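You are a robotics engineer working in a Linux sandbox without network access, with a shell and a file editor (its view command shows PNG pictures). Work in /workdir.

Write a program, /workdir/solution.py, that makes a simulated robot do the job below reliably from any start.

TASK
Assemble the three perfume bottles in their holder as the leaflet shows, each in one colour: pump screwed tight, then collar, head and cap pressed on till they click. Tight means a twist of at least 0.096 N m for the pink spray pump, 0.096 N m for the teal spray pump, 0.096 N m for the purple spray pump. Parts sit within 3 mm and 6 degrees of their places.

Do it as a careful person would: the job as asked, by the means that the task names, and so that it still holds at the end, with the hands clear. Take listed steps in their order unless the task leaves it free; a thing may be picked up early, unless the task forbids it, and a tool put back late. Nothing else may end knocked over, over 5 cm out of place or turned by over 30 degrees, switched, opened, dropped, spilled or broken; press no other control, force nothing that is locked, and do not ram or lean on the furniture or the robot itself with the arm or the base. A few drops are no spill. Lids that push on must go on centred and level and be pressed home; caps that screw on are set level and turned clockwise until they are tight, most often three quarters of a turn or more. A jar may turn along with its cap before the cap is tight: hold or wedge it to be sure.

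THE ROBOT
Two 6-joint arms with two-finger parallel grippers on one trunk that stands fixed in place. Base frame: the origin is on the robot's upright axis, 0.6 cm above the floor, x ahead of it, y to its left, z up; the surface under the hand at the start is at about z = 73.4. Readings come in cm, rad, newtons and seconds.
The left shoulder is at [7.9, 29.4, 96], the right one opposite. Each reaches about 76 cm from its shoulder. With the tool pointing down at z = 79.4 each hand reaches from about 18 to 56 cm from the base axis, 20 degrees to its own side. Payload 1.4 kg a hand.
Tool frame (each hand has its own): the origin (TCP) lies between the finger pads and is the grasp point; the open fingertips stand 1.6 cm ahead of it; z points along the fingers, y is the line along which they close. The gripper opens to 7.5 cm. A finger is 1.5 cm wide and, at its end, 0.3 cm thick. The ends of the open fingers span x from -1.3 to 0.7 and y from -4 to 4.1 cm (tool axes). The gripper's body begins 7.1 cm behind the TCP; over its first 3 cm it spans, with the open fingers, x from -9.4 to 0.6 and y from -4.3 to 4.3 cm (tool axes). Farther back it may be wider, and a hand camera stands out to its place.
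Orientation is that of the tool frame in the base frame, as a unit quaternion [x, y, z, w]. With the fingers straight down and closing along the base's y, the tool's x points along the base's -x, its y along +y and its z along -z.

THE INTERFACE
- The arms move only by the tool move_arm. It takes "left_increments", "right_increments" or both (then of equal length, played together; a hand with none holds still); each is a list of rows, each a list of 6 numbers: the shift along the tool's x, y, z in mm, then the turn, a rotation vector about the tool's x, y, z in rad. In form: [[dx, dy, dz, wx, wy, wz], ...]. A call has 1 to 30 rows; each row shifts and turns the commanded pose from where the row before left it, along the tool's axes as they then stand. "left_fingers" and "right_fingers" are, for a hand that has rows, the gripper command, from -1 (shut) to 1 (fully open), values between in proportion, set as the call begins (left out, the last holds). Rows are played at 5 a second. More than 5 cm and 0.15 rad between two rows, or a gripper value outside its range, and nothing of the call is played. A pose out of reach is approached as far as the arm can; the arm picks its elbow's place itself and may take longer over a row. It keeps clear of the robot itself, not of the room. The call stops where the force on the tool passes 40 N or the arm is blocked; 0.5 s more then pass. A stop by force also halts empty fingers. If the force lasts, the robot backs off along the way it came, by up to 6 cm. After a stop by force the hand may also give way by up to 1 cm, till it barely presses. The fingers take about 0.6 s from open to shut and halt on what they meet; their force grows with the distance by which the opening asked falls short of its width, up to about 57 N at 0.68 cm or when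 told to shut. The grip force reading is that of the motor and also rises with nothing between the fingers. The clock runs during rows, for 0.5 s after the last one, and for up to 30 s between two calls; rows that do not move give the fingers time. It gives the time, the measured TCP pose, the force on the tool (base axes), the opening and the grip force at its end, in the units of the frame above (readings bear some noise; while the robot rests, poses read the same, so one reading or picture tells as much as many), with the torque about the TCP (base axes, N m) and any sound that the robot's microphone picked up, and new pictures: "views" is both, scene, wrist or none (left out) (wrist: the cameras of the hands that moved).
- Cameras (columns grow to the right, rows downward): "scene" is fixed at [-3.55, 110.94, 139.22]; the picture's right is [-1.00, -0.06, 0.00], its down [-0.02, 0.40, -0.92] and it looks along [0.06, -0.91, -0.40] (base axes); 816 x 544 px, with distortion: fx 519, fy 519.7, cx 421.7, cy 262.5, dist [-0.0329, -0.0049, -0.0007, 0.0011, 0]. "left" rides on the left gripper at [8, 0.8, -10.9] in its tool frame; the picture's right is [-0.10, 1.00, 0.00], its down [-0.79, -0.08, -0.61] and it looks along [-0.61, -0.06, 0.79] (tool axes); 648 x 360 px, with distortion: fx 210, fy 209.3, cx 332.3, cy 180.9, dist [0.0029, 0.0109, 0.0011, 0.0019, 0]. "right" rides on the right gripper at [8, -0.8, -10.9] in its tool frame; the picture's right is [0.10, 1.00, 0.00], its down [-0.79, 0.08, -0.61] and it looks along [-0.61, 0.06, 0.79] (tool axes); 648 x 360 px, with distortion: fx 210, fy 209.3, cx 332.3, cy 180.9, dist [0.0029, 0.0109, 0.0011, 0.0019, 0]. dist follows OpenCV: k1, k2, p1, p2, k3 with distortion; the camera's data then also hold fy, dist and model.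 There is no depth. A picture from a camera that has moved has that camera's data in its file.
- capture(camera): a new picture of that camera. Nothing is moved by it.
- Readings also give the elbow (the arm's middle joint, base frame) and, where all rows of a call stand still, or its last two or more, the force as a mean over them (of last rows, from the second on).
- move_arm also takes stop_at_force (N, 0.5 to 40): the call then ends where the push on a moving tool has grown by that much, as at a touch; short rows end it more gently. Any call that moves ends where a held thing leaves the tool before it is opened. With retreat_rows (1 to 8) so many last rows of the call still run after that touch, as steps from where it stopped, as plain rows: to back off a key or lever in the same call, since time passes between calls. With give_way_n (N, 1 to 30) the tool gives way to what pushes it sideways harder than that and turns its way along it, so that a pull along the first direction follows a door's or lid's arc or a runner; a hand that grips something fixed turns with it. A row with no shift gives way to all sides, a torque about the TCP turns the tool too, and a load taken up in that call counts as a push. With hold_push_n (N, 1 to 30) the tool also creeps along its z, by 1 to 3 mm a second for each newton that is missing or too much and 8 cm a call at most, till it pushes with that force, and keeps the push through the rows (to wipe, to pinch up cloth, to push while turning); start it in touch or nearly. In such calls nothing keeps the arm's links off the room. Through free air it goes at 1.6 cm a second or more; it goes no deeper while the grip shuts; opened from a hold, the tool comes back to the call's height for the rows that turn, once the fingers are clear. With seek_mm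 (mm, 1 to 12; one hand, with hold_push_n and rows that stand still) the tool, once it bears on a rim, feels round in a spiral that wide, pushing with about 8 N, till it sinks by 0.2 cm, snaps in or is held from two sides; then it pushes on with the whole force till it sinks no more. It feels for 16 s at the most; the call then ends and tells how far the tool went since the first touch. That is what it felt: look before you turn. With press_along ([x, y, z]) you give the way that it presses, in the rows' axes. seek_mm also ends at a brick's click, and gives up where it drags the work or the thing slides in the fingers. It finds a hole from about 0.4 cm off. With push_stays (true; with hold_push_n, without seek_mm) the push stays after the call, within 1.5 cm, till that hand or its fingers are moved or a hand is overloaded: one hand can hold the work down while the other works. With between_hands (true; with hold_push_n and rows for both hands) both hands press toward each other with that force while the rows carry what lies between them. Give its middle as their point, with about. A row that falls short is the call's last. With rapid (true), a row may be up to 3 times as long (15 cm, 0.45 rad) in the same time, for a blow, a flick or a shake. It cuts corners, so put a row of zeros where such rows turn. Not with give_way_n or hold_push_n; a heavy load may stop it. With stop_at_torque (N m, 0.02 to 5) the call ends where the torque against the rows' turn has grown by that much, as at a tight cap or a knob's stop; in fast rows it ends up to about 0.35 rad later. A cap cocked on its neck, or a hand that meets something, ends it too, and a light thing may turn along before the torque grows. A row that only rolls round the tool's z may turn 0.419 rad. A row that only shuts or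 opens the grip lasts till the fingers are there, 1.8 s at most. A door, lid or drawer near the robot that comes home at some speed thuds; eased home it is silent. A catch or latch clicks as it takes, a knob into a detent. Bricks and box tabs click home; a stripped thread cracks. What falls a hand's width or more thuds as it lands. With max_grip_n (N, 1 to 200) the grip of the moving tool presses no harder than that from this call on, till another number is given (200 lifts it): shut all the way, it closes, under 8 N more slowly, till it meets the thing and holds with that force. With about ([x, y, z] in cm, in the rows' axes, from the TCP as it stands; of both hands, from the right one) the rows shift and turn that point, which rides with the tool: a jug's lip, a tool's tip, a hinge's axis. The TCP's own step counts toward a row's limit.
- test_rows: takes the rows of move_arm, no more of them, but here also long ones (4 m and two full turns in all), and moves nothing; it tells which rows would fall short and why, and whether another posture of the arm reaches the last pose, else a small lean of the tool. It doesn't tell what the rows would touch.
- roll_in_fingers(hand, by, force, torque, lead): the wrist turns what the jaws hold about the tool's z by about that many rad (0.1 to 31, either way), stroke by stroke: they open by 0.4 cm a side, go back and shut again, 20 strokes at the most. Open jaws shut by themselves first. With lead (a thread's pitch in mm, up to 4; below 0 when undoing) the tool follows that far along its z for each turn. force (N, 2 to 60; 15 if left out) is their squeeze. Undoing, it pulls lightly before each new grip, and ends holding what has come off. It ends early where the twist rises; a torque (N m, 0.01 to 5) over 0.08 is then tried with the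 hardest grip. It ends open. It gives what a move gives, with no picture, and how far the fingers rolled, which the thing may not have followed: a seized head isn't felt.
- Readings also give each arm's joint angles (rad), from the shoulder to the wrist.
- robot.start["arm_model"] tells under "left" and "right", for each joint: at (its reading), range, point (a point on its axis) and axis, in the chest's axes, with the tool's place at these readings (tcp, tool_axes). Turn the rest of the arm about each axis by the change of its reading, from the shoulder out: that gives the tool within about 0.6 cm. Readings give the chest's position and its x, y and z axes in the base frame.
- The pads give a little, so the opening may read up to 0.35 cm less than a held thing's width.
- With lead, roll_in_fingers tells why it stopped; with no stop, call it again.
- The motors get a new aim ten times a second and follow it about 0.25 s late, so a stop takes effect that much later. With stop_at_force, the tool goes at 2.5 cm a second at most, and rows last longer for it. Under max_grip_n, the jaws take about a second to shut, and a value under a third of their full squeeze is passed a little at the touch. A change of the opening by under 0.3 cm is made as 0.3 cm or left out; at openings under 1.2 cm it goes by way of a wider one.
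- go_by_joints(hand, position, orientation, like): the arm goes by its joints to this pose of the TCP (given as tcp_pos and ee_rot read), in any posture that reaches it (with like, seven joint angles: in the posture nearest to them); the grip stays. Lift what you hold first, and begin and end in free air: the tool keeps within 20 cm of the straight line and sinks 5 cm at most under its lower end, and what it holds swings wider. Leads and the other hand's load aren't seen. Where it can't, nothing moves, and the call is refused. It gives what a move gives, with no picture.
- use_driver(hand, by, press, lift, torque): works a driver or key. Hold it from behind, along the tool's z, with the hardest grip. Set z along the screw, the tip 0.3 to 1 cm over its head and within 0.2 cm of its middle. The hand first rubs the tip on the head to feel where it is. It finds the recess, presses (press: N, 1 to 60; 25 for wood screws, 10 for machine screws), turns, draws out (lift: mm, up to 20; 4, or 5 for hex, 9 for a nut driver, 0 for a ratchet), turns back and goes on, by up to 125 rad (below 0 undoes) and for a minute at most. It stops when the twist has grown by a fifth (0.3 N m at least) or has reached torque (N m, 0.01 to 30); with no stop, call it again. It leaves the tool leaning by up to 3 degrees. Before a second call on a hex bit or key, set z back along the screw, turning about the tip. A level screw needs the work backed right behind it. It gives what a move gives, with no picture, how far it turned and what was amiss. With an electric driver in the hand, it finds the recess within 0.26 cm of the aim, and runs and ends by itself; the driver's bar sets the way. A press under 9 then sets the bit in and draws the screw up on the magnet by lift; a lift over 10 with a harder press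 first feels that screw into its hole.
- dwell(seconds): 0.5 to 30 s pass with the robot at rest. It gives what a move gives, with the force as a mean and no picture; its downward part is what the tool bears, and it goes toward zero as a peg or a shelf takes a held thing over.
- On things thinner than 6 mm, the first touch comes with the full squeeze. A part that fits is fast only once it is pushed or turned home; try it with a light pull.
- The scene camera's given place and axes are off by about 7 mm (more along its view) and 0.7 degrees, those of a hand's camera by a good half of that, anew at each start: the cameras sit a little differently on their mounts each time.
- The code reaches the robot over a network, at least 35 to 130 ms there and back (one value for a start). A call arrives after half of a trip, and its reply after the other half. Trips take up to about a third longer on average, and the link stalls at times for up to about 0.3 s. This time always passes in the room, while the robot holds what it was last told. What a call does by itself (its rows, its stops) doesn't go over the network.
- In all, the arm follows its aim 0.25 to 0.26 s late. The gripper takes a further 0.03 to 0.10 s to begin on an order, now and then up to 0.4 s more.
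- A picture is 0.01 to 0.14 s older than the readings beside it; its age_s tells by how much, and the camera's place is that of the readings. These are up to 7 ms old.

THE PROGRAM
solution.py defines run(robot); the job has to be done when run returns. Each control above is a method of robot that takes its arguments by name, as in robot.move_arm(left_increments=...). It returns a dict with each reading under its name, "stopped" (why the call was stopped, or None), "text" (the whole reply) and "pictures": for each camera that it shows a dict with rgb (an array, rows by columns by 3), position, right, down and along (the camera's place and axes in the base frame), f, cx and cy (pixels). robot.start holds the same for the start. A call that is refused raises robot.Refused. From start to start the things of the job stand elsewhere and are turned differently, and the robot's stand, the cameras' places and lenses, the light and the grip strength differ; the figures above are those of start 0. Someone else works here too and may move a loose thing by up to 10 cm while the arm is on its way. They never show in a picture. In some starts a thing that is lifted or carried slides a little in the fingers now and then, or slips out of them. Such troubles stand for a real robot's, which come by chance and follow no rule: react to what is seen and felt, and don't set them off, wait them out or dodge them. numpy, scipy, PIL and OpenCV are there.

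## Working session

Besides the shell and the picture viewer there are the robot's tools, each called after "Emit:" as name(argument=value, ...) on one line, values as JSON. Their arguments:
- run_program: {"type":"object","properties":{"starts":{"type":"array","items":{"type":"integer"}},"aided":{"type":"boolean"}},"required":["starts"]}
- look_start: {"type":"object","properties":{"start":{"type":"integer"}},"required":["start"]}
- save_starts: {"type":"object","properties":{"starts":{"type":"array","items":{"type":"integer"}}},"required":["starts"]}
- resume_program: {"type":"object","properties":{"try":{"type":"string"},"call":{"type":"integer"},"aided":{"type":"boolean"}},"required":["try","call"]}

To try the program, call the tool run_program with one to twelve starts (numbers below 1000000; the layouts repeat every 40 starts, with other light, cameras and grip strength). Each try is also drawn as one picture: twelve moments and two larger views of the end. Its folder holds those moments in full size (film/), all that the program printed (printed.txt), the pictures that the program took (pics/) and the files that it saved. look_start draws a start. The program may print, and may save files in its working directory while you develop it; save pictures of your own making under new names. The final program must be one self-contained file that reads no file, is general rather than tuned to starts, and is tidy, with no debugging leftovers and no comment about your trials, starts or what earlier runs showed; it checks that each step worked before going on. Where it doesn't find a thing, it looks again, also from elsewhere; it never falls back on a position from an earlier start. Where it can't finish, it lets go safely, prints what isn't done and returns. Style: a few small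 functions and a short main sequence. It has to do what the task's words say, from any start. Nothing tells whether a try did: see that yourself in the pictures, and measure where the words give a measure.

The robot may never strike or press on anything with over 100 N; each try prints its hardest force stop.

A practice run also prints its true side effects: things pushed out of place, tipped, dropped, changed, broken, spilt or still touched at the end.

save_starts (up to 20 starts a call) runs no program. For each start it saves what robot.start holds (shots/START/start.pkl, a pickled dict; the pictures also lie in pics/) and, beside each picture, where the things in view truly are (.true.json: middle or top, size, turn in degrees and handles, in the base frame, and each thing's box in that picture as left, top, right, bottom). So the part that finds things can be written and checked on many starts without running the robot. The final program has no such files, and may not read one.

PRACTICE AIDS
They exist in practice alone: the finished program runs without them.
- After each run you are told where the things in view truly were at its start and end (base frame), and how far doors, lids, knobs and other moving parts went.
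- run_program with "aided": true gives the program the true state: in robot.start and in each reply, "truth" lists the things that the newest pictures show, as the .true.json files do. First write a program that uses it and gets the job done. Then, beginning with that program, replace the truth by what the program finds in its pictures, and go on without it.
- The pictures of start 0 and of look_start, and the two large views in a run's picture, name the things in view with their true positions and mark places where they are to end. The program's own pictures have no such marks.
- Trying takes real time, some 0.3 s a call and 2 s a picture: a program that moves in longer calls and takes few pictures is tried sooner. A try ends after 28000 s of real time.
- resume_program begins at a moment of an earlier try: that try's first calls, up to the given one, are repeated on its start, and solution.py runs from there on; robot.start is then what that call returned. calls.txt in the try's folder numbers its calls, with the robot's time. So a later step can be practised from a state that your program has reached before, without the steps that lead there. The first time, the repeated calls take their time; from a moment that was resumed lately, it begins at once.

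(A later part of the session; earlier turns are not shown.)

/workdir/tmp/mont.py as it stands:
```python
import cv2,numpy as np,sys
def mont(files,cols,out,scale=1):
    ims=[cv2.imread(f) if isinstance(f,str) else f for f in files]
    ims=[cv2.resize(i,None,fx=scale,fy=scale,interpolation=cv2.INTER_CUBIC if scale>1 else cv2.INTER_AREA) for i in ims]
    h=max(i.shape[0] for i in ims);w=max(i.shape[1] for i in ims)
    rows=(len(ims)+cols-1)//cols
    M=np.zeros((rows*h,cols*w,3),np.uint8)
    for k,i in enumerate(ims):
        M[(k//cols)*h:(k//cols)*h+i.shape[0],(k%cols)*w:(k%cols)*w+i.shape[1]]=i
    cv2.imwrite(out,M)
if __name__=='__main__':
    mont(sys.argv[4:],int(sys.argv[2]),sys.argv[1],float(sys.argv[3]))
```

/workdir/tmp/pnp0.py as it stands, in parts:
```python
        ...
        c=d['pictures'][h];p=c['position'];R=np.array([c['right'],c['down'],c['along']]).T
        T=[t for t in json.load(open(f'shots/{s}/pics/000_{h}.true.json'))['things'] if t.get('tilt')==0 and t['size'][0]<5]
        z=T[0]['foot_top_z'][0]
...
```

View /workdir/tmp/a.png

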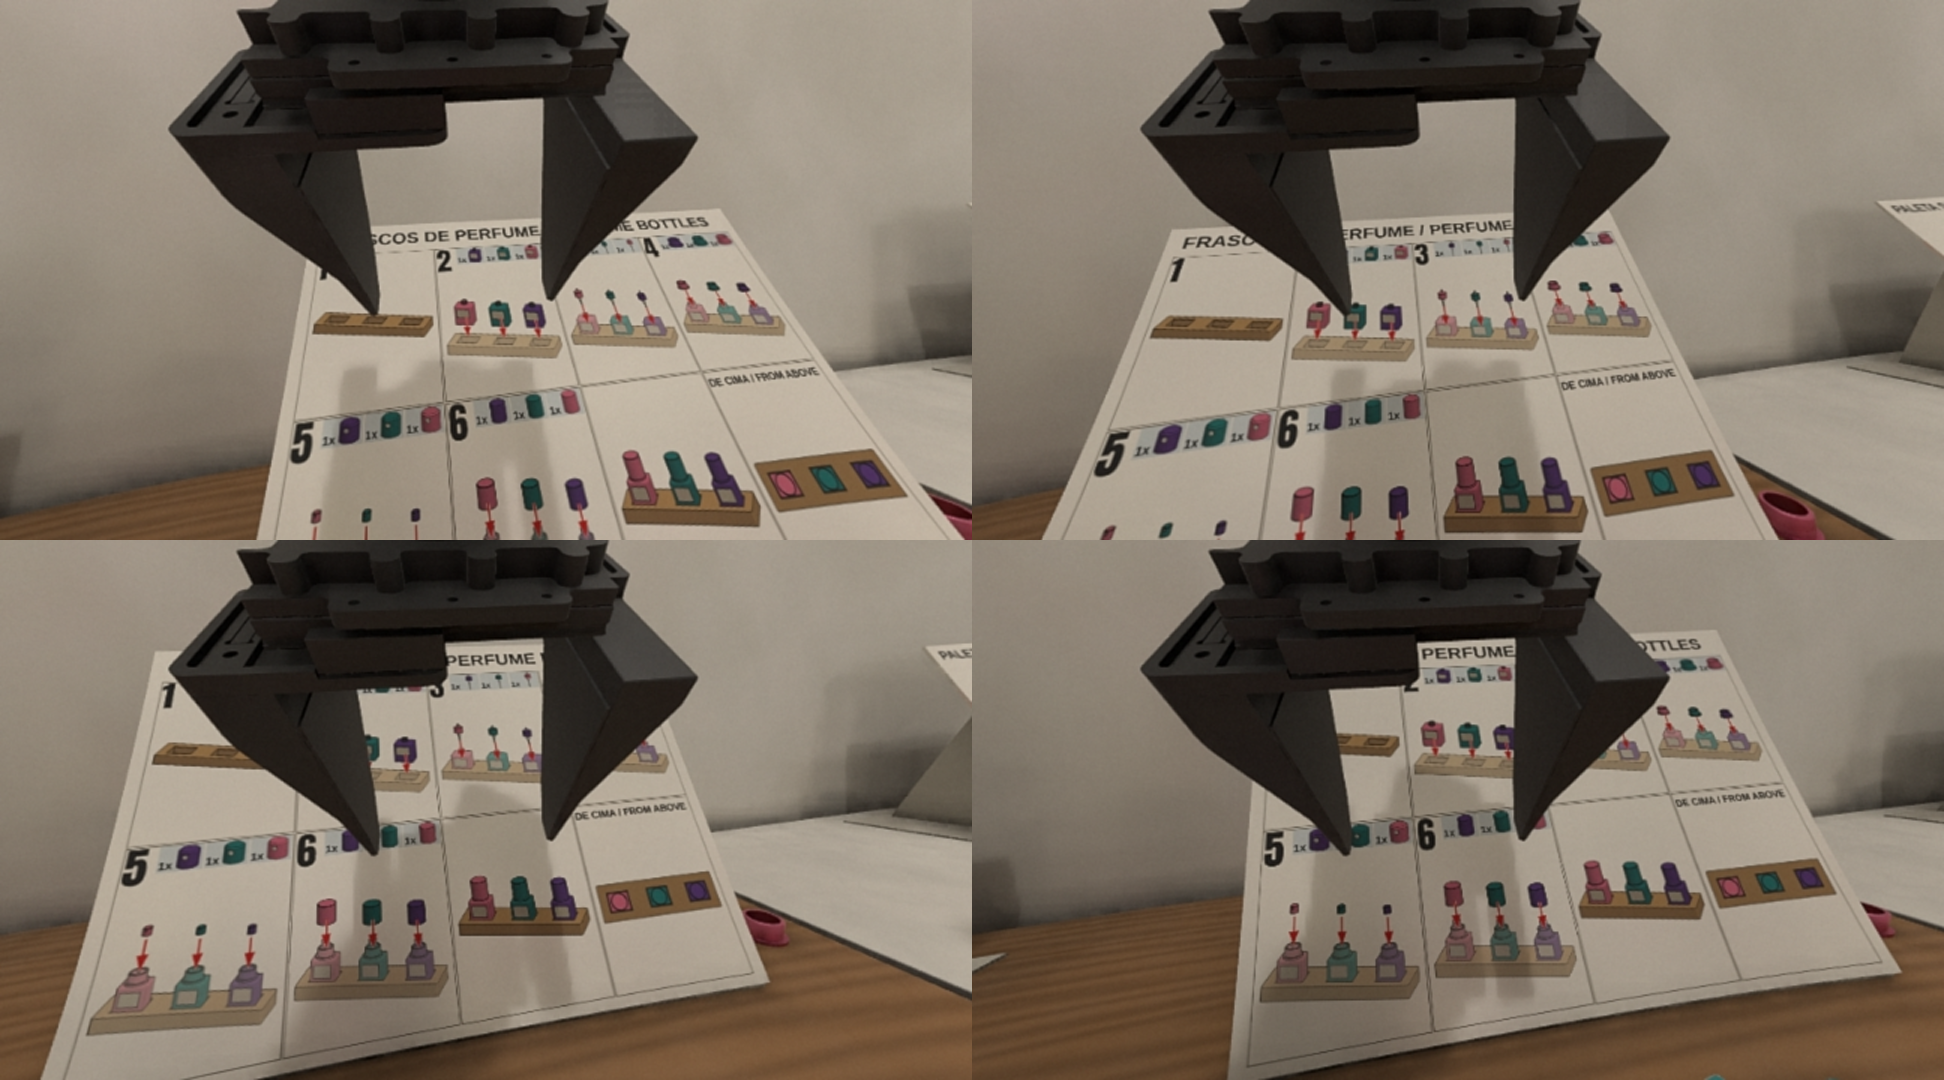

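```bash
cd /workdir; rm tmp/a.png; sed -i "s/if t.get('tilt')==0 and/if 'box' in t and t.get('tilt')==0 and/" tmp/pnp0.py; python3 tmp/pnp0.py 2>&1 | tail -14
```

```text
0 | f210.0 [  7.99   0.84 -10.97] [-0.61 -0.06  0.79] dtcp [ 0.9  -0.27  0.3 ] rot [-0.94  0.8  -0.01] 3.3 | f210.0 [  7.92  -0.7  -10.88] [-0.61  0.06  0.79] dtcp [0.09 0.36 0.04] rot [ 1.88  0.53 -4.31] 0.4 
1 | f210.0 [  8.05   0.8  -10.94] [-0.61 -0.06  0.79] dtcp [ 0.98  0.33 -0.85] rot [ 1.62 -0.43  1.78] 0.4 | f210.0 [  7.92  -0.7  -10.89] [-0.61  0.06  0.79] dtcp [ 0.33 -1.13  0.31] rot [-2.71  3.78 -2.9 ] 0.4 
2 | f210.0 [  8.     0.86 -10.96] [-0.61 -0.06  0.79] dtcp [ 0.54 -0.3  -0.17] rot [0.55 0.48 0.17] 0.3 | f210.0 [  7.93  -0.71 -10.86] [-0.61  0.06  0.79] dtcp [ 0.8  -0.04  0.1 ] rot [-2.68 -0.47 -0.56] 0.7 
3 | f210.0 [  8.01   0.84 -10.95] [-0.61 -0.06  0.79] dtcp [ 0.01 -0.35  0.02] rot [-0.85  0.2   2.18] 1.0 | f210.0 [  7.93  -0.71 -10.85] [-0.61  0.06  0.79] dtcp [-0.61  0.11  0.79] rot [-0.5  -1.26 -0.47] 0.2 
4 | f210.0 [  8.12   0.86 -10.88] [-0.61 -0.06  0.79] dtcp [-2.94 -1.68  1.17] rot [ 2.28 -6.1   0.45] 1.0 | f210.0 [  7.91  -0.71 -10.86] [-0.61  0.06  0.79] dtcp [-1.39 -0.12  1.58] rot [ 0.63 -0.96 -0.71] 1.1 
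5 | f210.0 [  8.     0.86 -10.95] [-0.61 -0.06  0.79] dtcp [-0.32 -1.52 -1.19] rot [-1.82 -2.97  4.13] 0.7 | f210.0 [  7.93  -0.72 -10.87] [-0.61  0.06  0.79] dtcp [ 0.51 -0.61  0.06] rot [ 0.63  3.2  -0.17] 2.4 
6 | f210.0 [  8.02   0.86 -10.94] [-0.61 -0.06  0.79] dtcp [0.72 0.03 0.34] rot [ 3.32  0.76 -0.86] 0.6 | f210.0 [  7.93  -0.75 -10.88] [-0.61  0.06  0.79] dtcp [-0.57  0.41  0.1 ] rot [ 3.16 -3.73  2.17] 0.5 
7 | f210.0 [  7.99   0.85 -10.95] [-0.61 -0.06  0.79] dtcp [-0.04  0.13 -0.07] rot [ 0.16  0.18 -2.93] 0.6 | f210.0 [  7.93  -0.71 -10.88] [-0.61  0.06  0.79] dtcp [ 0.4  -0.25  0.67] rot [-1.7   1.1  -0.26] 0.7 
8 | f210.0 [  8.18   0.87 -10.83] [-0.61 -0.06  0.79] dtcp [ 0.19 -0.28  0.55] rot [-0.96 -3.05  2.73] 0.3 | f210.0 [  7.93  -0.73 -10.89] [-0.61  0.06  0.79] dtcp [ 0.32  0.16 -0.08] rot [-3.13 -2.42  0.39] 0.3 
9 | f210.0 [  8.02   0.85 -10.93] [-0.61 -0.06  0.79] dtcp [-0.05  0.17  0.1 ] rot [-0.75  0.44 -3.09] 0.3 | f210.0 [  7.92  -0.7  -10.88] [-0.61  0.06  0.79] dtcp [ 0.29  0.64 -0.39] rot [ 2.23 -2.1  -2.62] 0.3 
10 | f210.0 [  8.     0.85 -10.93] [-0.61 -0.06  0.79] dtcp [ 0.01 -0.73  0.16] rot [-3.7   0.87  4.56] 1.3 | f210.0 [  7.91  -0.69 -10.87] [-0.61  0.06  0.79] dtcp [-0.5  -0.27  0.71] rot [-2.04  2.37  0.47] 0.5 
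11 | f210.0 [  8.02   0.86 -10.94] [-0.61 -0.06  0.79] dtcp [ 0.32  0.13 -0.35] rot [-1.09 -2.23  2.12] 0.3 | f210.0 [  7.9   -0.72 -10.88] [-0.61  0.06  0.79] dtcp [-0.8   0.77  0.55] rot [ 1.   -0.69 -1.96] 0.7 
```

View /workdir/tmp/a.png

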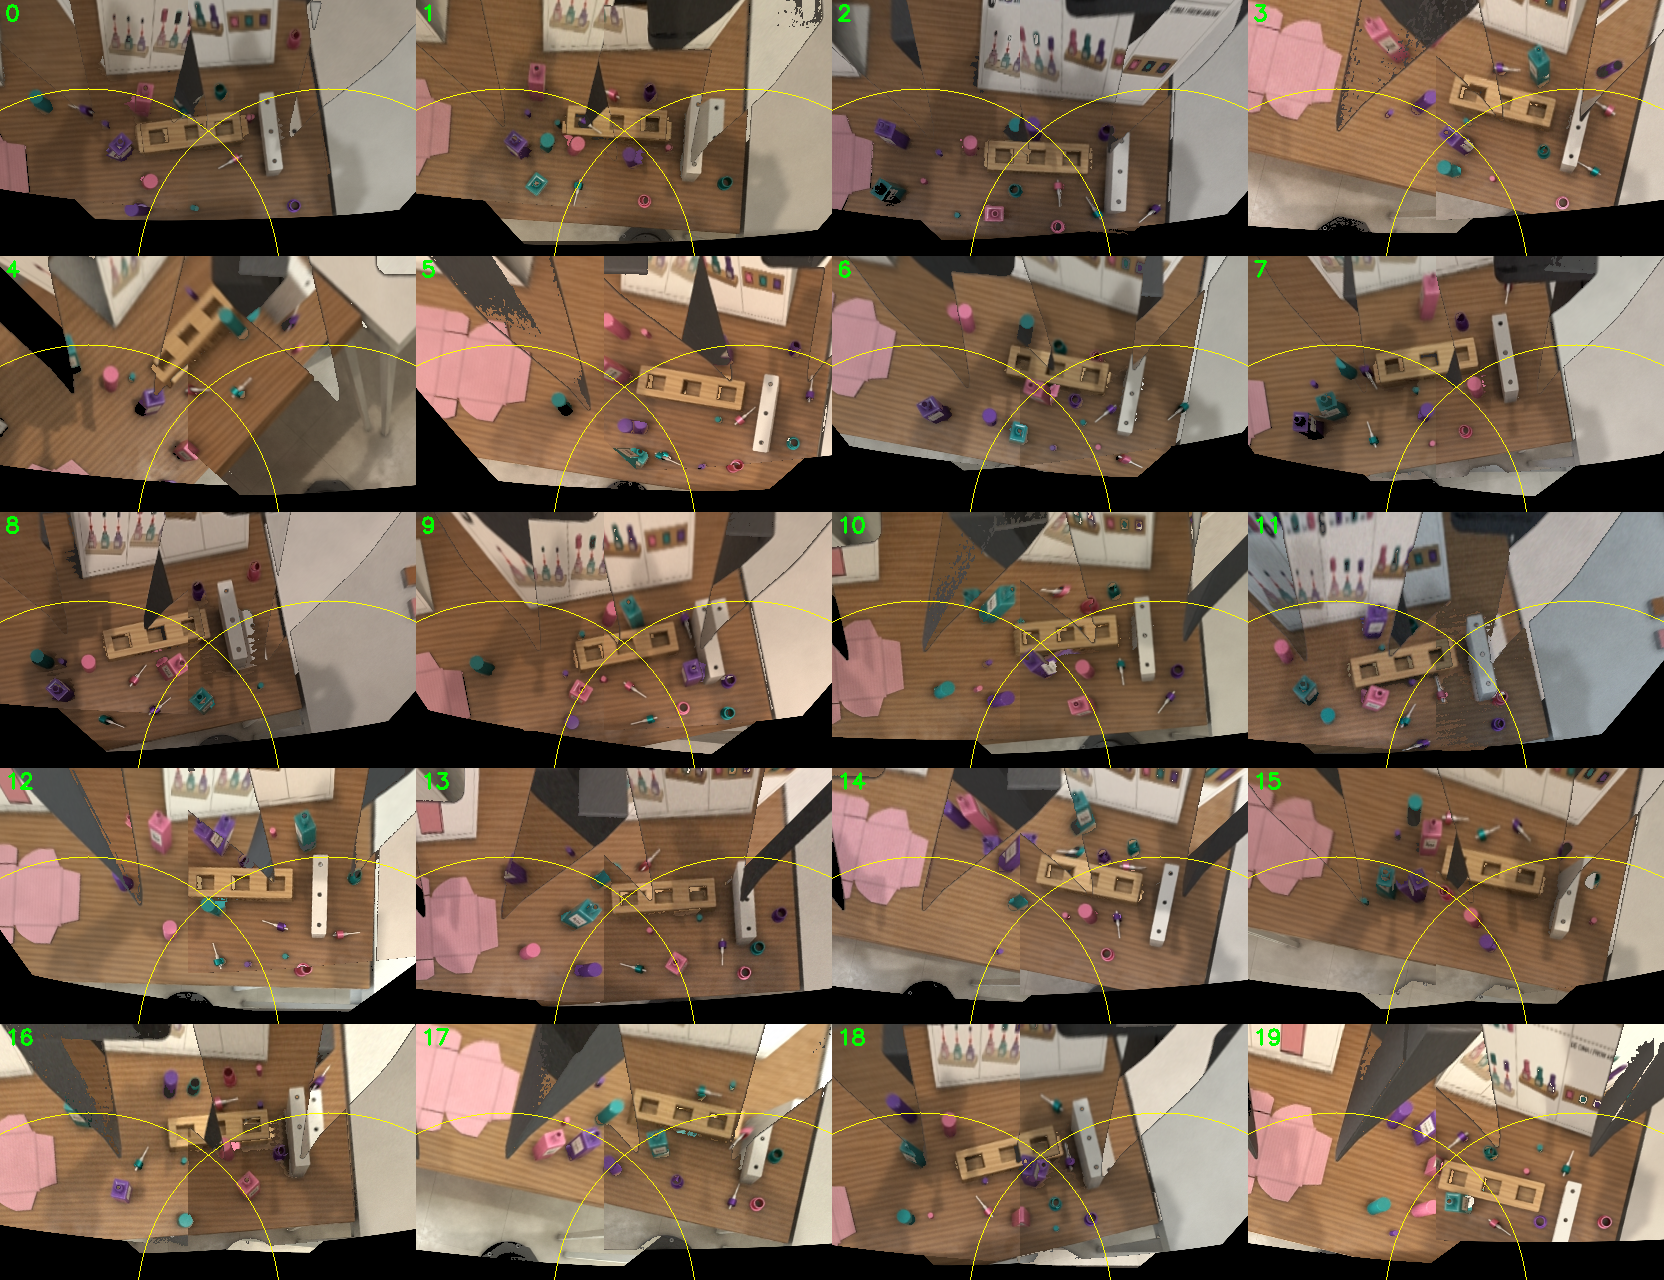

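```bash
cd /workdir; cat > tmp/base0.py <<'E'
import numpy as np, pickle, time, os
from scipy.spatial.transform import Rotation as Rot
np.set_printoptions(precision=2,suppress=True)
DOWN=np.diag([-1.,1,-1])
def rv(v): return Rot.from_rotvec(v).as_matrix()
def lg(R): return Rot.from_matrix(R).as_rotvec()
def ori(yaw,tilt=0,side=0): return rv([0,0,np.radians(yaw)])@rv([np.radians(side),0,0])@rv([0,-np.radians(tilt),0])@DOWN
LOG=[]
class A:
    def __init__(s,robot,h):
        s.r=robot;s.h=h;s.read(robot.start);s.cp=s.p.copy();s.cR=s.R.copy()
    def read(s,o):
        s.o=o;s.p=np.array(o[s.h+'_tcp_pos']);s.R=Rot.from_quat(o[s.h+'_ee_rot']).as_matrix()
    def go(s,p,R,step=3,f=None,tag='',**k):
        p=np.array(p,float);w=lg(s.cR.T@R)
        n=int(max(1,np.ceil(np.linalg.norm(p-s.cp)/step),np.ceil(np.linalg.norm(w)/.12)))
        rows=[]
        for i in range(n):
            Ri=s.cR@rv(w*i/n)
            rows.append(list(Ri.T@(p-s.cp)*10/n)+list(w/n))
        if 'views' in k: rows+=[[0]*6]*2
        if f is not None: k[s.h+'_fingers']=f
        o=s.r.move_arm(**{s.h+'_increments':[[float(x) for x in r] for r in rows]},**k)
        s.cp=p;s.cR=R;s.read(o)
        LOG.append(dict(o,hand=s.h,cp=p,cR=R,tag=tag))
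        print(len(LOG)-1,tag,s.h,'t',o['time'],'cmd',p,'err',s.p-p,np.degrees(lg(s.R@R.T)),'F',o[s.h+'_ft_force'],o[s.h+'_gripper_width'],o['stopped'])
        return o
def save(robot): pickle.dump((robot.start,LOG),open('log.pkl','wb'))
E
cat tmp/base0.py > solution.py; cat >> solution.py <<'E'
def run(robot):
    L=A(robot,'left');R=A(robot,'right')
    rng=np.random.default_rng(0)
    for a,b,sg in((L,R,1),(R,L,-1)):
        b.go([25,-sg*40,98],DOWN)
        for i in range(36):
            p=np.array([rng.uniform(27,40),sg*rng.uniform(0,20),rng.uniform(86,95)])
            az=np.degrees(np.arctan2(p[1]-sg*30,p[0]-6))
            a.go(p,ori(az+rng.uniform(-75,75),rng.uniform(-5,25),rng.uniform(-12,12)),views='wrist',tag='cal')
        for f in(-1,-.5,0,.5,1):
            a.go(a.cp,a.cR,f=f);a.go(a.cp,a.cR,views='wrist',tag='fing')
    R.go([30,-25,98],DOWN)
    L.go([35,12,86],DOWN)
    R.go([33,-4,98],ori(90,45),views='wrist',tag='side')
    R.go([30,-2,102],ori(90,55),views='wrist',tag='side')
    L.go([33,18,86],ori(80))
    R.go([33,-4,98],ori(90,45),views='wrist',tag='side')
    L.go([33,18,86],ori(-90),f=-1)
    R.go([33,-4,98],ori(90,45),views='both',tag='side')
    save(robot)
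E
```

```text
(no output)
```

Emit:
run_program(starts=[26,29], aided=true)

```text
start 26: the program ran to its end; ended at 255 s after 102 calls; force stops 0; side effects: none; picture: runs/004_start26/film.png
truly, at the start (base frame, cm): pink perfume bottle middle [33.9, 22.9, 76.7], turned -84.0 degrees; teal perfume bottle middle [48.8, 26.5, 76.7], turned 126.0 degrees; purple perfume bottle middle [32.2, 4.9, 76.7], turned -77.0 degrees; pink spray pump middle [21.4, -9.5, 74.6], turned -90.0 degrees; pink bottle collar middle [28.7, -15.4, 74.4], turned -32.0 degrees; pink spray head middle [28.8, 17.8, 74.2], turned -93.0 degrees; pink bottle cap middle [42.6, 16.2, 75.4], turned -175.0 degrees; teal spray pump middle [34.3, 14.8, 74.6], turned 12.0 degrees; teal bottle collar middle [50.0, -34.7, 74.4], turned -21.0 degrees; teal spray head middle [28.6, -32.3, 74.2], turned 158.0 degrees; teal bottle cap middle [46.3, -2.0, 75.4], turned -63.0 degrees; purple spray pump middle [29.5, -4.2, 74.6], turned 23.0 degrees; purple bottle collar middle [28.8, -27.6, 74.4], turned 53.0 degrees; purple spray head middle [44.7, -17.7, 74.2], turned -110.0 degrees; purple bottle cap middle [31.5, 29.7, 75.4], turned -96.0 degrees; perfume bottles leaflet middle [63.1, -9.1, 86.9], turned -95.0 degrees
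truly, at the end (base frame, cm): pink perfume bottle middle [33.9, 22.9, 76.7], turned -84.0 degrees; teal perfume bottle middle [48.8, 26.5, 76.7], turned 126.0 degrees; purple perfume bottle middle [32.2, 4.9, 76.7], turned -77.0 degrees; pink spray pump middle [21.4, -9.5, 74.6], turned -90.0 degrees; pink bottle collar middle [28.7, -15.4, 74.4], turned -32.0 degrees; pink spray head middle [28.8, 17.8, 74.2], turned -93.0 degrees; pink bottle cap middle [42.6, 16.2, 75.4], turned -175.0 degrees; teal spray pump middle [34.3, 14.8, 74.6], turned 12.0 degrees; teal bottle collar middle [50.0, -34.7, 74.4], turned -21.0 degrees; teal spray head middle [28.6, -32.3, 74.2], turned 158.0 degrees; teal bottle cap middle [46.3, -2.0, 75.4], turned -63.0 degrees; purple spray pump middle [29.5, -4.2, 74.6], turned 23.0 degrees; purple bottle collar middle [28.8, -27.6, 74.4], turned 53.0 degrees; purple bottle cap middle [31.5, 29.7, 75.4], turned -96.0 degrees; pink gift box lid flap middle [44.2, 41.6, 73.7], turned to 0.0 degrees (shut 90.0, open 0.0); perfume bottles leaflet middle [63.1, -9.1, 86.9], turned -95.0 degrees
truly, parts that move: pink gift box lid flap turns from 90 (shut) to 0 (open) degrees: 0 at the start, 0 to 0 on the way, 0 at the end; pink gift box right lid wing turns from 90 (shut) to 0 (open) degrees: 0 at the start, 0 to 0 on the way, 0 at the end
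1  0.1   0.34] F [0.7, 0.8, 0.5] 7.49 None
81 cal right t 214.9 cmd [ 39.78 -16.74  93.  ] err [-0.13  0.15  0.14] [0.15 0.02 0.07] F [-2.5, -0.7, -0.8] 7.49 None
82 cal right t 218.5 cmd [33.87 -4.53 93.  ] err [-0.03  0.04 -0.05] [0.02 0.29 0.13] F [-1.0, -0.3, 0.5] 7.49 None
83 cal right t 221.1 cmd [ 35.73 -15.21  86.99] err [-0.03  0.13  0.14] [-0.24 -0.27 -0.13] F [-0.5, -0.2, 0.1] 7.49 None
84  right t 222.9 cmd [ 35.73 -15.21  86.99] err [-0.01  0.09 -0.01] [-0.29 -0.17 -0.02] F [-0.3, 0.7, -0.6] 0.0 None
85 fing right t 224.1 cmd [ 35.73 -15.21  86.99] err [-0.01  0.09 -0.01] [-0.29 -0.17 -0.02] F [-0.3, -0.3, 0.2] 0.0 None
86  right t 225.5 cmd [ 35.73 -15.21  86.99] err [-0.05  0.09 -0.05] [-0.37  0.04 -0.01] F [-1.1, 0.3, -0.1] 1.91 None
87 fing right t 226.7 cmd [ 35.73 -15.21  86.99] err [-0.05  0.09 -0.05] [-0.37  0.04 -0.01] F [-0.9, -0.6, -0.4] 1.91 None
88  right t 227.9 cmd [ 35.73 -15.21  86.99] err [-0.01  0.12 -0.06] [-0.44 -0.11 -0.02] F [0.7, 0.6, 0.8] 3.71 None
89 fing right t 229.1 cmd [ 35.73 -15.21  86.99] err [-0.01  0.12 -0.06] [-0.44 -0.11 -0.02] F [0.3, 0.6, -0.4] 3.71 None
90  right t 230.1 cmd [ 35.73 -15.21  86.99] err [-0.06  0.09 -0.08] [-0.48 -0.01 -0.01] F [1.9, 0.8, -0.5] 5.62 None
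91 fing right t 231.3 cmd [ 35.73 -15.21  86.99] err [-0.06  0.09 -0.08] [-0.48 -0.01 -0.01] F [1.0, 1.6, 0.5] 5.62 None
92  right t 232.3 cmd [ 35.73 -15.21  86.99] err [-0.07  0.08 -0.11] [-0.27  0.07  0.15] F [0.5, -1.5, -0.3] 7.49 None
93 fing right t 233.5 cmd [ 35.73 -15.21  86.99] err [-0.07  0.08 -0.11] [-0.27  0.07  0.15] F [0.2, -0.2, -0.2] 7.49 None
94  right t 235.6 cmd [ 30. -25.  98.] err [ 0.01  0.13 -0.27] [-0.34  0.8   0.46] F [-4.5, 0.6, -2.9] 7.49 None
95  left t 238.3 cmd [35. 12. 86.] err [-0.34  1.14 -0.33] [-0.8   0.11  1.49] F [-5.1, 3.9, -0.3] 7.49 None
96 side right t 242.3 cmd [33. -4. 98.] err [-0.12 -0.16 -0.09] [-0.28  0.12 -0.3 ] F [-1.0, -0.1, -1.0] 7.49 None
97 side right t 243.8 cmd [ 30.  -2. 102.] err [ 0.08  0.33 -0.16] [-0.28  0.14  0.07] F [-0.5, 0.4, -1.4] 7.49 None
98  left t 246.8 cmd [33. 18. 86.] err [-0.49  1.21 -0.54] [-0.48  0.04  1.08] F [4.7, -2.2, -0.2] 7.49 None
99 side right t 248.2 cmd [33. -4. 98.] err [-0.2   0.39 -0.07] [0.33 0.13 0.32] F [-2.3, -0.3, -0.2] 7.49 None
100  left t 253.8 cmd [33. 18. 86.] err [-0.47  1.33 -0.61] [-0.41 -0.08  1.94] F [2.6, -0.8, 0.1] 0.0 None
101 side right t 255.0 cmd [33. -4. 98.] err [-0.2   0.39 -0.07] [0.33 0.13 0.32] F [-1.9, -0.1, -0.5] 7.49 None

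start 29: the program ran to its end; ended at 255 s after 102 calls; force stops 0; side effects: none; picture: runs/004_start29/film.png
truly, at the start (base frame, cm): pink perfume bottle middle [37.2, 23.6, 77.0], turned -147.0 degrees; teal perfume bottle middle [35.6, 10.9, 77.0], turned 154.0 degrees; purple perfume bottle middle [28.0, 1.6, 77.0], turned -26.0 degrees; pink spray pump middle [26.2, 10.0, 74.9], turned -77.0 degrees; pink bottle collar middle [32.0, -5.9, 74.7], turned -90.0 degrees; pink spray head middle [45.2, 16.0, 74.5], turned 44.0 degrees; pink bottle cap middle [30.1, 20.3, 75.7], turned -65.0 degrees; teal spray pump middle [24.1, -14.3, 74.9], turned -180.0 degrees; teal bottle collar middle [52.2, -20.7, 74.7], turned 134.0 degrees; teal spray head middle [51.5, -4.4, 74.5], turned 172.0 degrees; teal bottle cap middle [50.3, 5.9, 75.7], turned -170.0 degrees; purple spray pump middle [43.2, -30.8, 74.9], turned -10.0 degrees; purple bottle collar middle [52.6, -13.1, 74.7], turned -166.0 degrees; purple spray head middle [42.7, 19.9, 74.5], turned -71.0 degrees; purple bottle cap middle [34.7, 3.7, 75.7], turned 65.0 degrees; pink gift box lid flap middle [44.2, 41.5, 74.0], turned to 0.0 degrees (shut 90.0, open 0.0)
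truly, at the end (base frame, cm): pink perfume bottle middle [37.2, 23.6, 77.0], turned -147.0 degrees; teal perfume bottle middle [35.6, 10.9, 77.0], turned 154.0 degrees; purple perfume bottle middle [28.0, 1.6, 77.0], turned -26.0 degrees; pink spray pump middle [26.2, 10.0, 74.9], turned -77.0 degrees; pink bottle collar middle [32.0, -5.9, 74.7], turned -90.0 degrees; pink spray head middle [45.2, 16.0, 74.5], turned 44.0 degrees; pink bottle cap middle [30.1, 20.3, 75.7], turned -65.0 degrees; teal spray pump middle [24.1, -14.3, 74.9], turned -180.0 degrees; teal bottle collar middle [52.2, -20.7, 74.7], turned 134.0 degrees; teal spray head middle [51.5, -4.4, 74.5], turned 172.0 degrees; teal bottle cap middle [50.3, 5.9, 75.7], turned -170.0 degrees; purple spray pump middle [43.2, -30.8, 74.9], turned -10.0 degrees; purple bottle collar middle [52.6, -13.1, 74.7], turned -166.0 degrees; purple spray head middle [42.7, 19.9, 74.5], turned -71.0 degrees; purple bottle cap middle [34.7, 3.7, 75.7], turned 65.0 degrees; pink gift box lid flap middle [44.2, 41.5, 74.0], turned to 0.0 degrees (shut 90.0, open 0.0)
truly, parts that move: pink gift box lid flap turns from 90 (shut) to 0 (open) degrees: 0 at the start, 0 to 0 on the way, 0 at the end; pink gift box right lid wing turns from 90 (shut) to 0 (open) degrees: 0 at the start, 0 to 0 on the way, 0 at the end
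0.03 -0.09 -0.12] [-0.68  0.29  0.39] F [0.3, 0.6, 0.1] 7.5 None
81 cal right t 215.8 cmd [ 39.78 -16.74  93.  ] err [-0.06  0.14 -0.01] [ 0.16  0.02 -0.01] F [-1.3, -0.2, -0.3] 7.5 None
82 cal right t 219.4 cmd [33.87 -4.53 93.  ] err [ 0.06 -0.11 -0.01] [0.12 0.17 0.25] F [-0.8, -1.0, -1.0] 7.5 None
83 cal right t 222.1 cmd [ 35.73 -15.21  86.99] err [0.16 0.02 0.12] [-0.5  -0.27  0.12] F [0.0, 0.9, 0.8] 7.5 None
84  right t 223.5 cmd [ 35.73 -15.21  86.99] err [ 0.06 -0.04 -0.06] [-0.27  0.08 -0.  ] F [1.2, 0.8, -0.1] 0.0 None
85 fing right t 224.7 cmd [ 35.73 -15.21  86.99] err [ 0.06 -0.04 -0.06] [-0.27  0.08 -0.  ] F [1.0, 1.1, -0.3] 0.0 None
86  right t 225.8 cmd [ 35.73 -15.21  86.99] err [ 0.05 -0.02 -0.06] [-0.33 -0.07 -0.01] F [-0.4, 0.4, 0.0] 1.91 None
87 fing right t 227.0 cmd [ 35.73 -15.21  86.99] err [ 0.05 -0.02 -0.06] [-0.33 -0.07 -0.01] F [-0.7, 0.2, -0.8] 1.91 None
88  right t 228.0 cmd [ 35.73 -15.21  86.99] err [ 0.04 -0.01 -0.06] [-0.33 -0.07 -0.01] F [0.0, 0.2, -0.9] 3.8 None
89 fing right t 229.2 cmd [ 35.73 -15.21  86.99] err [ 0.04 -0.01 -0.06] [-0.33 -0.07 -0.01] F [-1.4, 0.3, 0.3] 3.8 None
90  right t 230.2 cmd [ 35.73 -15.21  86.99] err [ 0.04 -0.01 -0.06] [-0.33 -0.07 -0.01] F [-0.2, 0.7, -0.1] 5.59 None
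91 fing right t 231.5 cmd [ 35.73 -15.21  86.99] err [ 0.04 -0.01 -0.06] [-0.33 -0.07 -0.01] F [-0.9, 0.2, 0.0] 5.59 None
92  right t 232.5 cmd [ 35.73 -15.21  86.99] err [ 0.04 -0.   -0.06] [-0.33 -0.08  0.14] F [0.5, -0.3, 0.3] 7.5 None
93 fing right t 233.7 cmd [ 35.73 -15.21  86.99] err [ 0.04 -0.   -0.06] [-0.33 -0.08  0.14] F [0.1, 0.9, 0.3] 7.5 None
94  right t 235.7 cmd [ 30. -25.  98.] err [-0.05  0.19 -0.22] [0.11 0.57 0.46] F [-4.2, 0.1, -2.5] 7.5 None
95  left t 238.6 cmd [35. 12. 86.] err [-0.65  1.01 -0.36] [-0.8  0.   0.8] F [-5.2, 3.5, -0.2] 7.5 None
96 side right t 242.6 cmd [33. -4. 98.] err [-0.1  -0.13 -0.26] [-0.36  0.56 -0.29] F [-1.9, -0.6, -1.1] 7.5 None
97 side right t 244.0 cmd [ 30.  -2. 102.] err [ 0.12  0.11 -0.13] [-0.46 -0.03 -0.29] F [3.1, 2.2, 2.2] 7.5 None
98  left t 247.0 cmd [33. 18. 86.] err [-0.43  0.86 -0.64] [-0.28 -0.38  0.67] F [2.1, -0.8, 0.1] 7.5 None
99 side right t 248.4 cmd [33. -4. 98.] err [-0.19  0.26  0.03] [ 0.18 -0.02  0.26] F [-1.4, -0.7, 0.1] 7.5 None
100  left t 254.1 cmd [33. 18. 86.] err [-0.42  0.83 -0.64] [-0.32 -0.32  1.46] F [2.6, -1.2, -0.2] 0.0 None
101 side right t 255.3 cmd [33. -4. 98.] err [-0.19  0.26  0.03] [ 0.18 -0.02  0.26] F [-0.8, -0.7, -1.4] 7.5 None
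```

```bash
cd /workdir; grep -E "^(0|1|2|3|4[0-9]|50) " runs/004_start26/printed.txt | cut -c1-130;  python3 - <<'E'
import cv2,sys,pickle
sys.path.insert(0,'tmp')
from mont import mont
st,L=pickle.load(open('runs/004_start26/log.pkl','rb'))
ims=[L[n]['pictures']['right']['rgb'][::-1,::-1,::-1] for n in (96,97,99,101)]
ims=[(255*(i/255)**.6).astype('u1') for i in ims]
mont(ims,2,'tmp/a.png',1.2)
print(L[47]['text'][-500:]);print(L[95]['text'][-400:])
E
```

```text
0  right t 1.8 cmd [ 25. -40.  98.] err [ 0.02 -0.12 -0.28] [-0.46  0.    0.  ] F [0.4, 0.0, -0.4] 7.49 None
1 cal left t 6.2 cmd [35.28  5.4  86.37] err [ 0.08 -0.04  0.34] [-0.01 -0.19  0.03] F [-1.1, 0.2, 1.1] 7.49 None
2 cal left t 11.6 cmd [34.89 14.59 90.89] err [-0.24 -0.03 -0.17] [ 0.21  0.56 -0.5 ] F [-1.6, -1.0, -0.4] 7.49 None
3 cal left t 16.4 cmd [38.15  0.67 92.57] err [0.06 0.27 0.03] [-0.12 -0.28  0.36] F [-0.8, 1.0, -0.1] 7.49 None
40 fing left t 107.4 cmd [29.3   7.76 86.57] err [-0.35  1.1  -0.46] [-0.55 -0.21  1.36] F [-0.9, 0.1, -0.3] 1.91 None
41  left t 108.4 cmd [29.3   7.76 86.57] err [-0.34  1.11 -0.47] [-0.55 -0.21  1.36] F [-1.5, 0.8, -0.5] 3.71 None
42 fing left t 109.6 cmd [29.3   7.76 86.57] err [-0.34  1.11 -0.47] [-0.55 -0.21  1.36] F [-1.7, 0.7, 0.9] 3.71 None
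43  left t 110.6 cmd [29.3   7.76 86.57] err [-0.34  1.11 -0.47] [-0.55 -0.21  1.36] F [-0.4, 0.2, 0.1] 5.62 None
44 fing left t 111.8 cmd [29.3   7.76 86.57] err [-0.34  1.11 -0.47] [-0.55 -0.21  1.36] F [-1.5, 0.4, -0.1] 5.62 None
45  left t 112.8 cmd [29.3   7.76 86.57] err [-0.41  1.12 -0.46] [-0.55 -0.21  1.24] F [-0.1, 0.0, 0.7] 7.49 None
46 fing left t 114.0 cmd [29.3   7.76 86.57] err [-0.41  1.12 -0.46] [-0.55 -0.21  1.24] F [0.0, -1.7, 0.2] 7.49 None
47  left t 117.0 cmd [25. 40. 98.] err [-1.01  1.02 -1.05] [-0.34 -0.23  1.72] F [-2.6, -2.8, -2.6] 7.49 None
48 cal right t 120.4 cmd [38.36 -9.45 94.21] err [-0.24 -0.    0.22] [-0.27 -0.19 -0.54] F [-1.3, -0.8, -0.4] 7.49 None
49 cal right t 122.4 cmd [27.96 -1.41 93.82] err [0.18 0.02 0.14] [ 0.12 -0.08  0.18] F [0.2, -1.2, -1.0] 7.49 None
50 cal right t 124.8 cmd [35.76 -6.36 92.4 ] err [-0.04  0.13  0.03] [-0.32 -0.19  0.42] F [-1.1, -1.8, -0.1] 7.49 None
38]
left_elbow: [5.8, 29.9, 122.31]
right_tcp_pos: [25.0, -40.14, 97.72]
right_ee_rot: [0.002, 1.0, -0.004, 0.0]
right_ft_force: [1.1, 0.6, -0.3]
right_moment: [-0.06, 0.01, 0.0]
right_gripper_width: 7.49
right_finger_force: 0.1
right_joint angles: [-0.405, -0.068, 0.0, 1.902, 1.304, 1.578, -0.401]
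right_elbow: [6.21, -30.11, 122.28]
left joints allow a turn about the tool's z of: [1.571, -2.618]
chest position: [-0.01, 0.01, 95.99]
chest axes: [[1.0, 0.0, 0.0], [0.0, 1.0, 0.0], [0.0, 0.0, 1.0]]
-0.002, -0.006]
right_ft_force: [0.5, 1.1, -0.5]
right_moment: [-0.01, 0.01, 0.03]
right_gripper_width: 7.49
right_finger_force: 0.0
right_joint angles: [0.182, 0.075, 0.0, 1.759, 1.319, 1.571, 0.173]
right_elbow: [9.89, -29.3, 122.29]
left joints allow a turn about the tool's z of: [2.618, -1.571]
chest position: [-0.01, 0.01, 95.99]
chest axes: [[1.0, 0.0, 0.0], [0.0, 1.0, 0.0], [0.0, 0.0, 1.0]]
```

View /workdir/tmp/a.png

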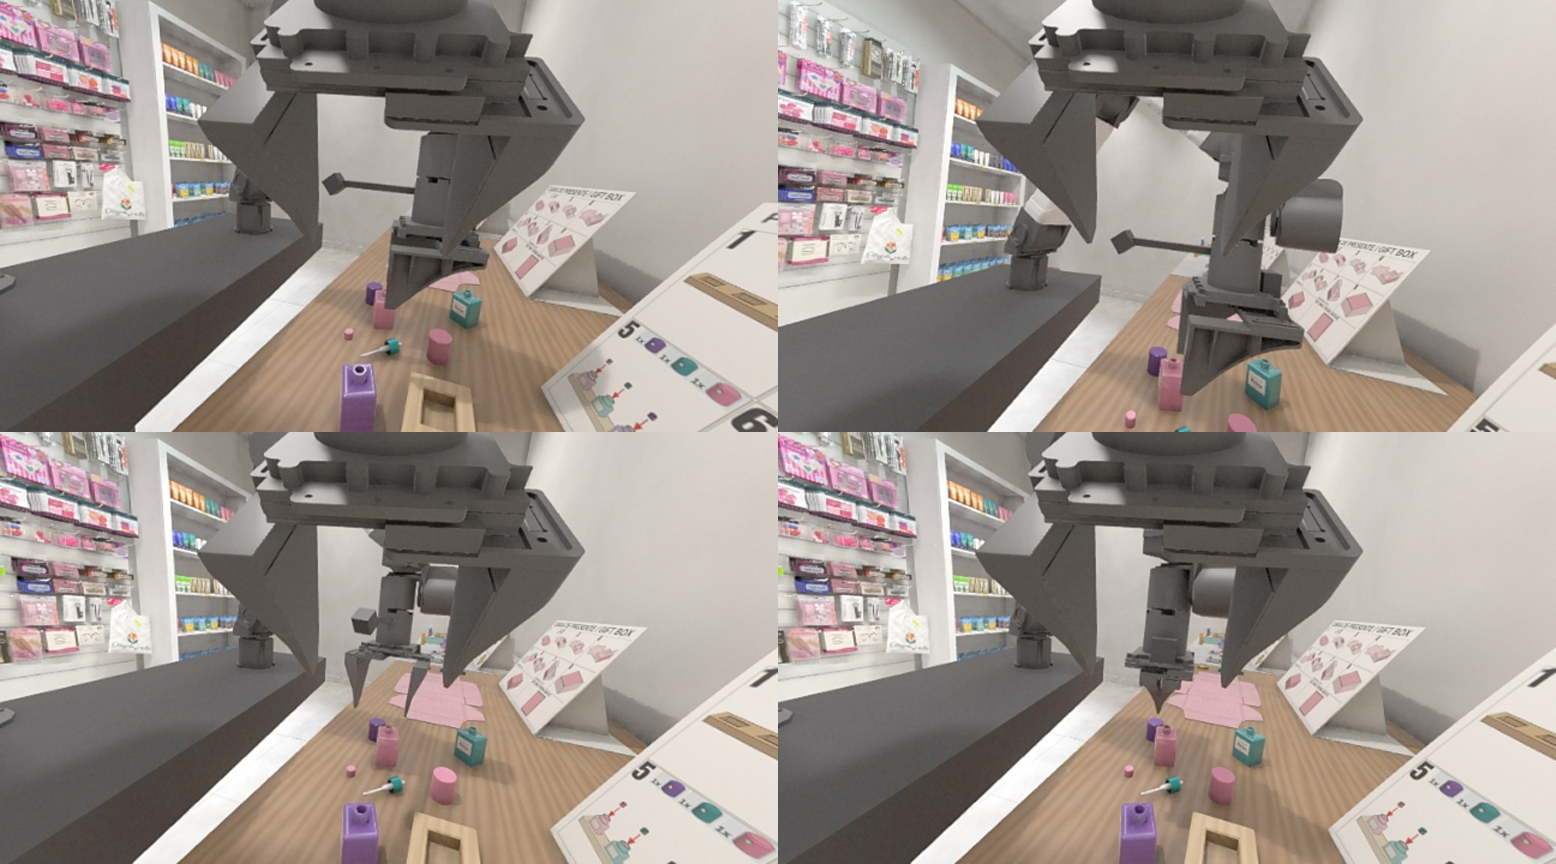

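View /workdir/runs/004_start26/film.png

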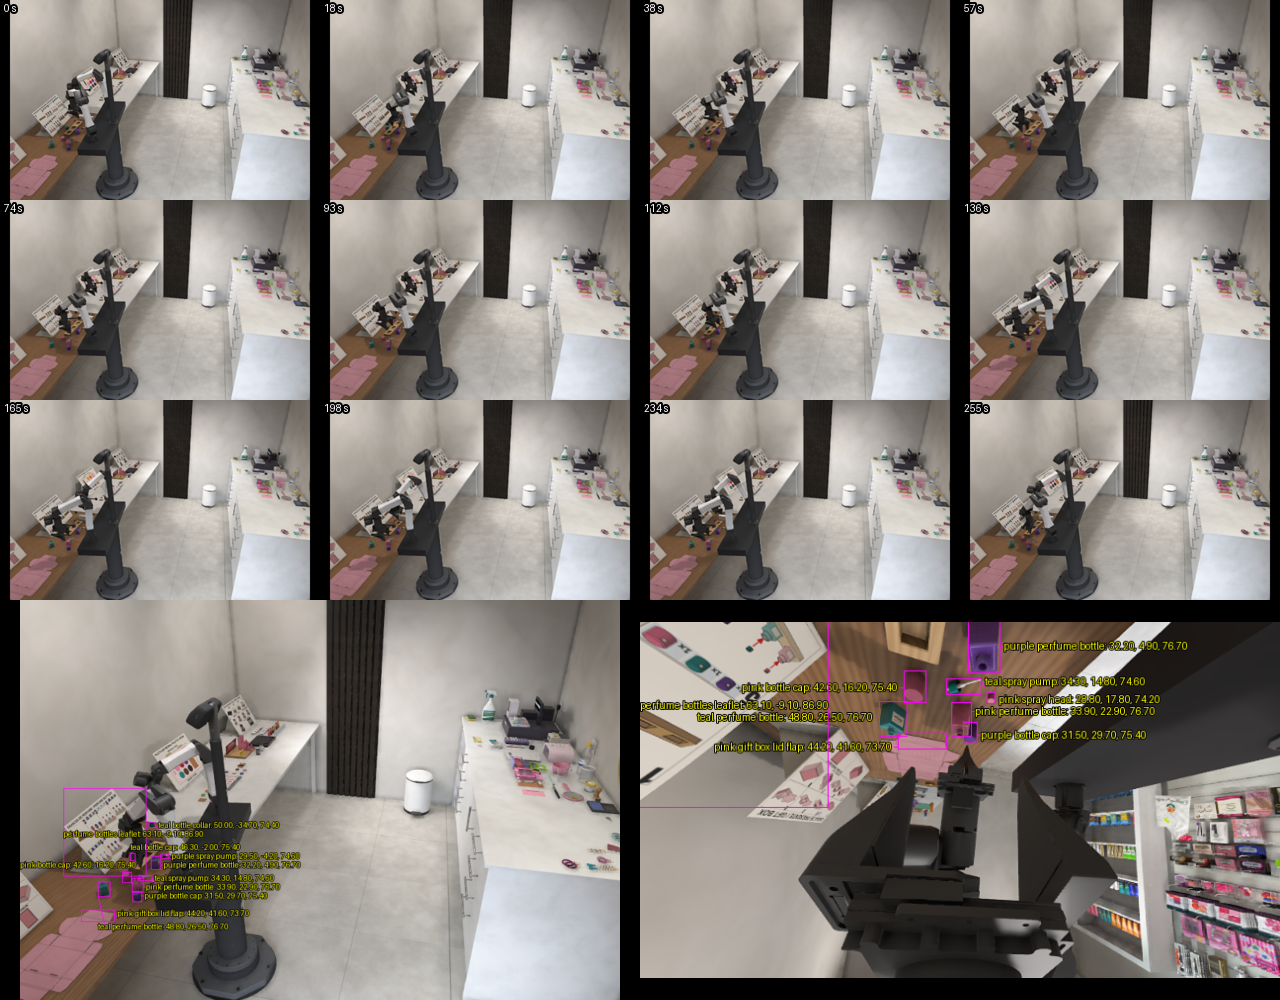

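```bash
cd /workdir; python3 - <<'E'
import cv2,sys,pickle,numpy as np
sys.path.insert(0,'tmp')
from mont import mont
from scipy.spatial.transform import Rotation as Rot
np.set_printoptions(precision=3,suppress=True)
st,L=pickle.load(open('runs/004_start26/log.pkl','rb'))
for i,o in enumerate(L):
    if np.linalg.norm(o['cp']-o[o['hand']+'_tcp_pos'])>.8:
        print(i,o['cp'],o['left_tcp_pos'],o['stopped'],[l for l in o['text'].split('\n') if not l.startswith(('left_','right_','chest'))],o['left_joint angles']);break
def fk(m,q):
    p=np.array(m['tcp']);R=np.array(m['tool_axes']).T
    for j in range(6,-1,-1):
        if j==2: continue
        Q=Rot.from_rotvec(np.array(m['axis'][j])*(q[j]-m['at'][j])).as_matrix()
        p=Q@(p-m['point'][j])+m['point'][j];R=Q@R
    return p+st['chest position'],R
for h in('left','right'):
    D=[]
    for o in L:
        if o['hand']==h and o['tag']=='cal':
            p,R=fk(st['arm_model'][h],o[h+'_joint angles']);c=o['pictures'][h]
            Rt=Rot.from_quat(o[h+'_ee_rot']).as_matrix();Rc=np.array([c['right'],c['down'],c['along']]).T
            D.append(np.r_[p-o[h+'_tcp_pos'],Rot.from_matrix(R@Rt.T).as_rotvec(),Rt.T@(c['position']-o[h+'_tcp_pos']),Rot.from_matrix(Rt.T@Rc).as_rotvec()])
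    print(np.mean(D,0),np.std(D,0),sep='\n')
    m=st['arm_model'][h]
    P=np.array(m['point']+[m['tcp']]);Ax=np.array(m['axis']+[[0,0,0]]);T=np.array(m['tool_axes']).T
    for j in range(7):
        if j==2: continue
        Q=Rot.from_rotvec(Ax[j]*((np.pi/2 if j in(3,5) else 0)-m['at'][j])).as_matrix()
        P[j+1:]=(P[j+1:]-P[j])@Q.T+P[j];Ax[j+1:]=Ax[j+1:]@Q.T;T=Q@T
    print(np.c_[P,Ax]);print(T)
ims=[]
for key in['perfume bottle','pump','collar','head','bottle cap']:
  for col in ['pink','teal','purple']:
    C=[]
    for s in(26,29):
      st,L=pickle.load(open(f'runs/004_start{s}/log.pkl','rb'))
      for o in L:
        for c in o.get('pictures',{}).values():
            for t in o['truth']:
                if key in t['name'] and col in t['name'] and o['tag']=='cal':
                    q=np.array([c['right'],c['down'],c['along']])@(t['centre']-c['position']);u=q[:2]/q[2]*c['f']+[c['cx'],c['cy']]
                    r=int(max(t['size'])*.7/q[2]*c['f'])+6
                    if r<u[0]<648-r and r<u[1]<150: C.append((q[2],cv2.resize(c['rgb'][int(u[1])-r:int(u[1])+r,int(u[0])-r:int(u[0])+r,::-1][::-1,::-1],(240,240),interpolation=cv2.INTER_CUBIC)))
    C.sort(key=lambda x:x[0]);ims+=[C[0][1],C[2][1]]
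mont(ims,6,'tmp/a.png')
E
```

```text
33 [33.805  1.779 94.837] [33.49, 3.32, 94.74] None ['time: 94.9', 'left hand out of reach, approached as far as the arm can: row 6 (row 6: joint 4 at its end (1 is at the shoulder); short by 1.4 cm and 0.035 rad)', "left joints allow a turn about the tool's z of: [2.269, -1.92]"] [0.784, 0.735, 0.0, 0.97, 1.527, 1.656, 0.213]
[ -0.017   0.013  -0.023   0.      0.     -0.      8.015   0.856 -10.933
  -0.496  -0.545   1.601]
[0.021 0.027 0.025 0.001 0.001 0.001 0.019 0.02  0.014 0.002 0.001 0.001]
[[ 6.    30.    -4.09   0.     0.    -1.   ]
 [ 8.001 30.003  0.     0.     1.     0.   ]
 [ 8.001 30.003  0.     0.     0.     0.   ]
 [ 7.993 29.997 26.395  0.     1.    -0.   ]
 [32.501 29.993 32.396  0.     1.    -0.   ]
 [39.895 29.997 36.344  0.    -0.     1.   ]
 [43.431 30.002 32.393 -1.     0.     0.   ]
 [56.531 29.998 27.991  0.     0.     0.   ]]
[[-0. -0.  1.]
 [ 0.  1. -0.]
 [-1.  0. -0.]]
[ -0.009   0.007  -0.01    0.     -0.     -0.      7.923  -0.722 -10.876
  -0.536  -0.482   1.415]
[0.027 0.02  0.027 0.001 0.001 0.001 0.019 0.017 0.015 0.002 0.002 0.001]
[[  6.    -30.     -4.09    0.      0.      1.   ]
 [  8.001 -29.997  -0.      0.      1.      0.   ]
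 [  8.001 -29.997  -0.      0.      0.      0.   ]
 [  7.999 -29.999  26.398   0.      1.      0.   ]
 [ 32.494 -29.995  32.4     0.      1.      0.   ]
 [ 39.892 -30.004  36.356   0.     -0.     -1.   ]
 [ 43.424 -30.001  32.401   1.      0.      0.   ]
 [ 56.529 -30.     28.005   0.      0.      0.   ]]
[[ 0. -0.  1.]
 [-0.  1.  0.]
 [-1. -0.  0.]]
```

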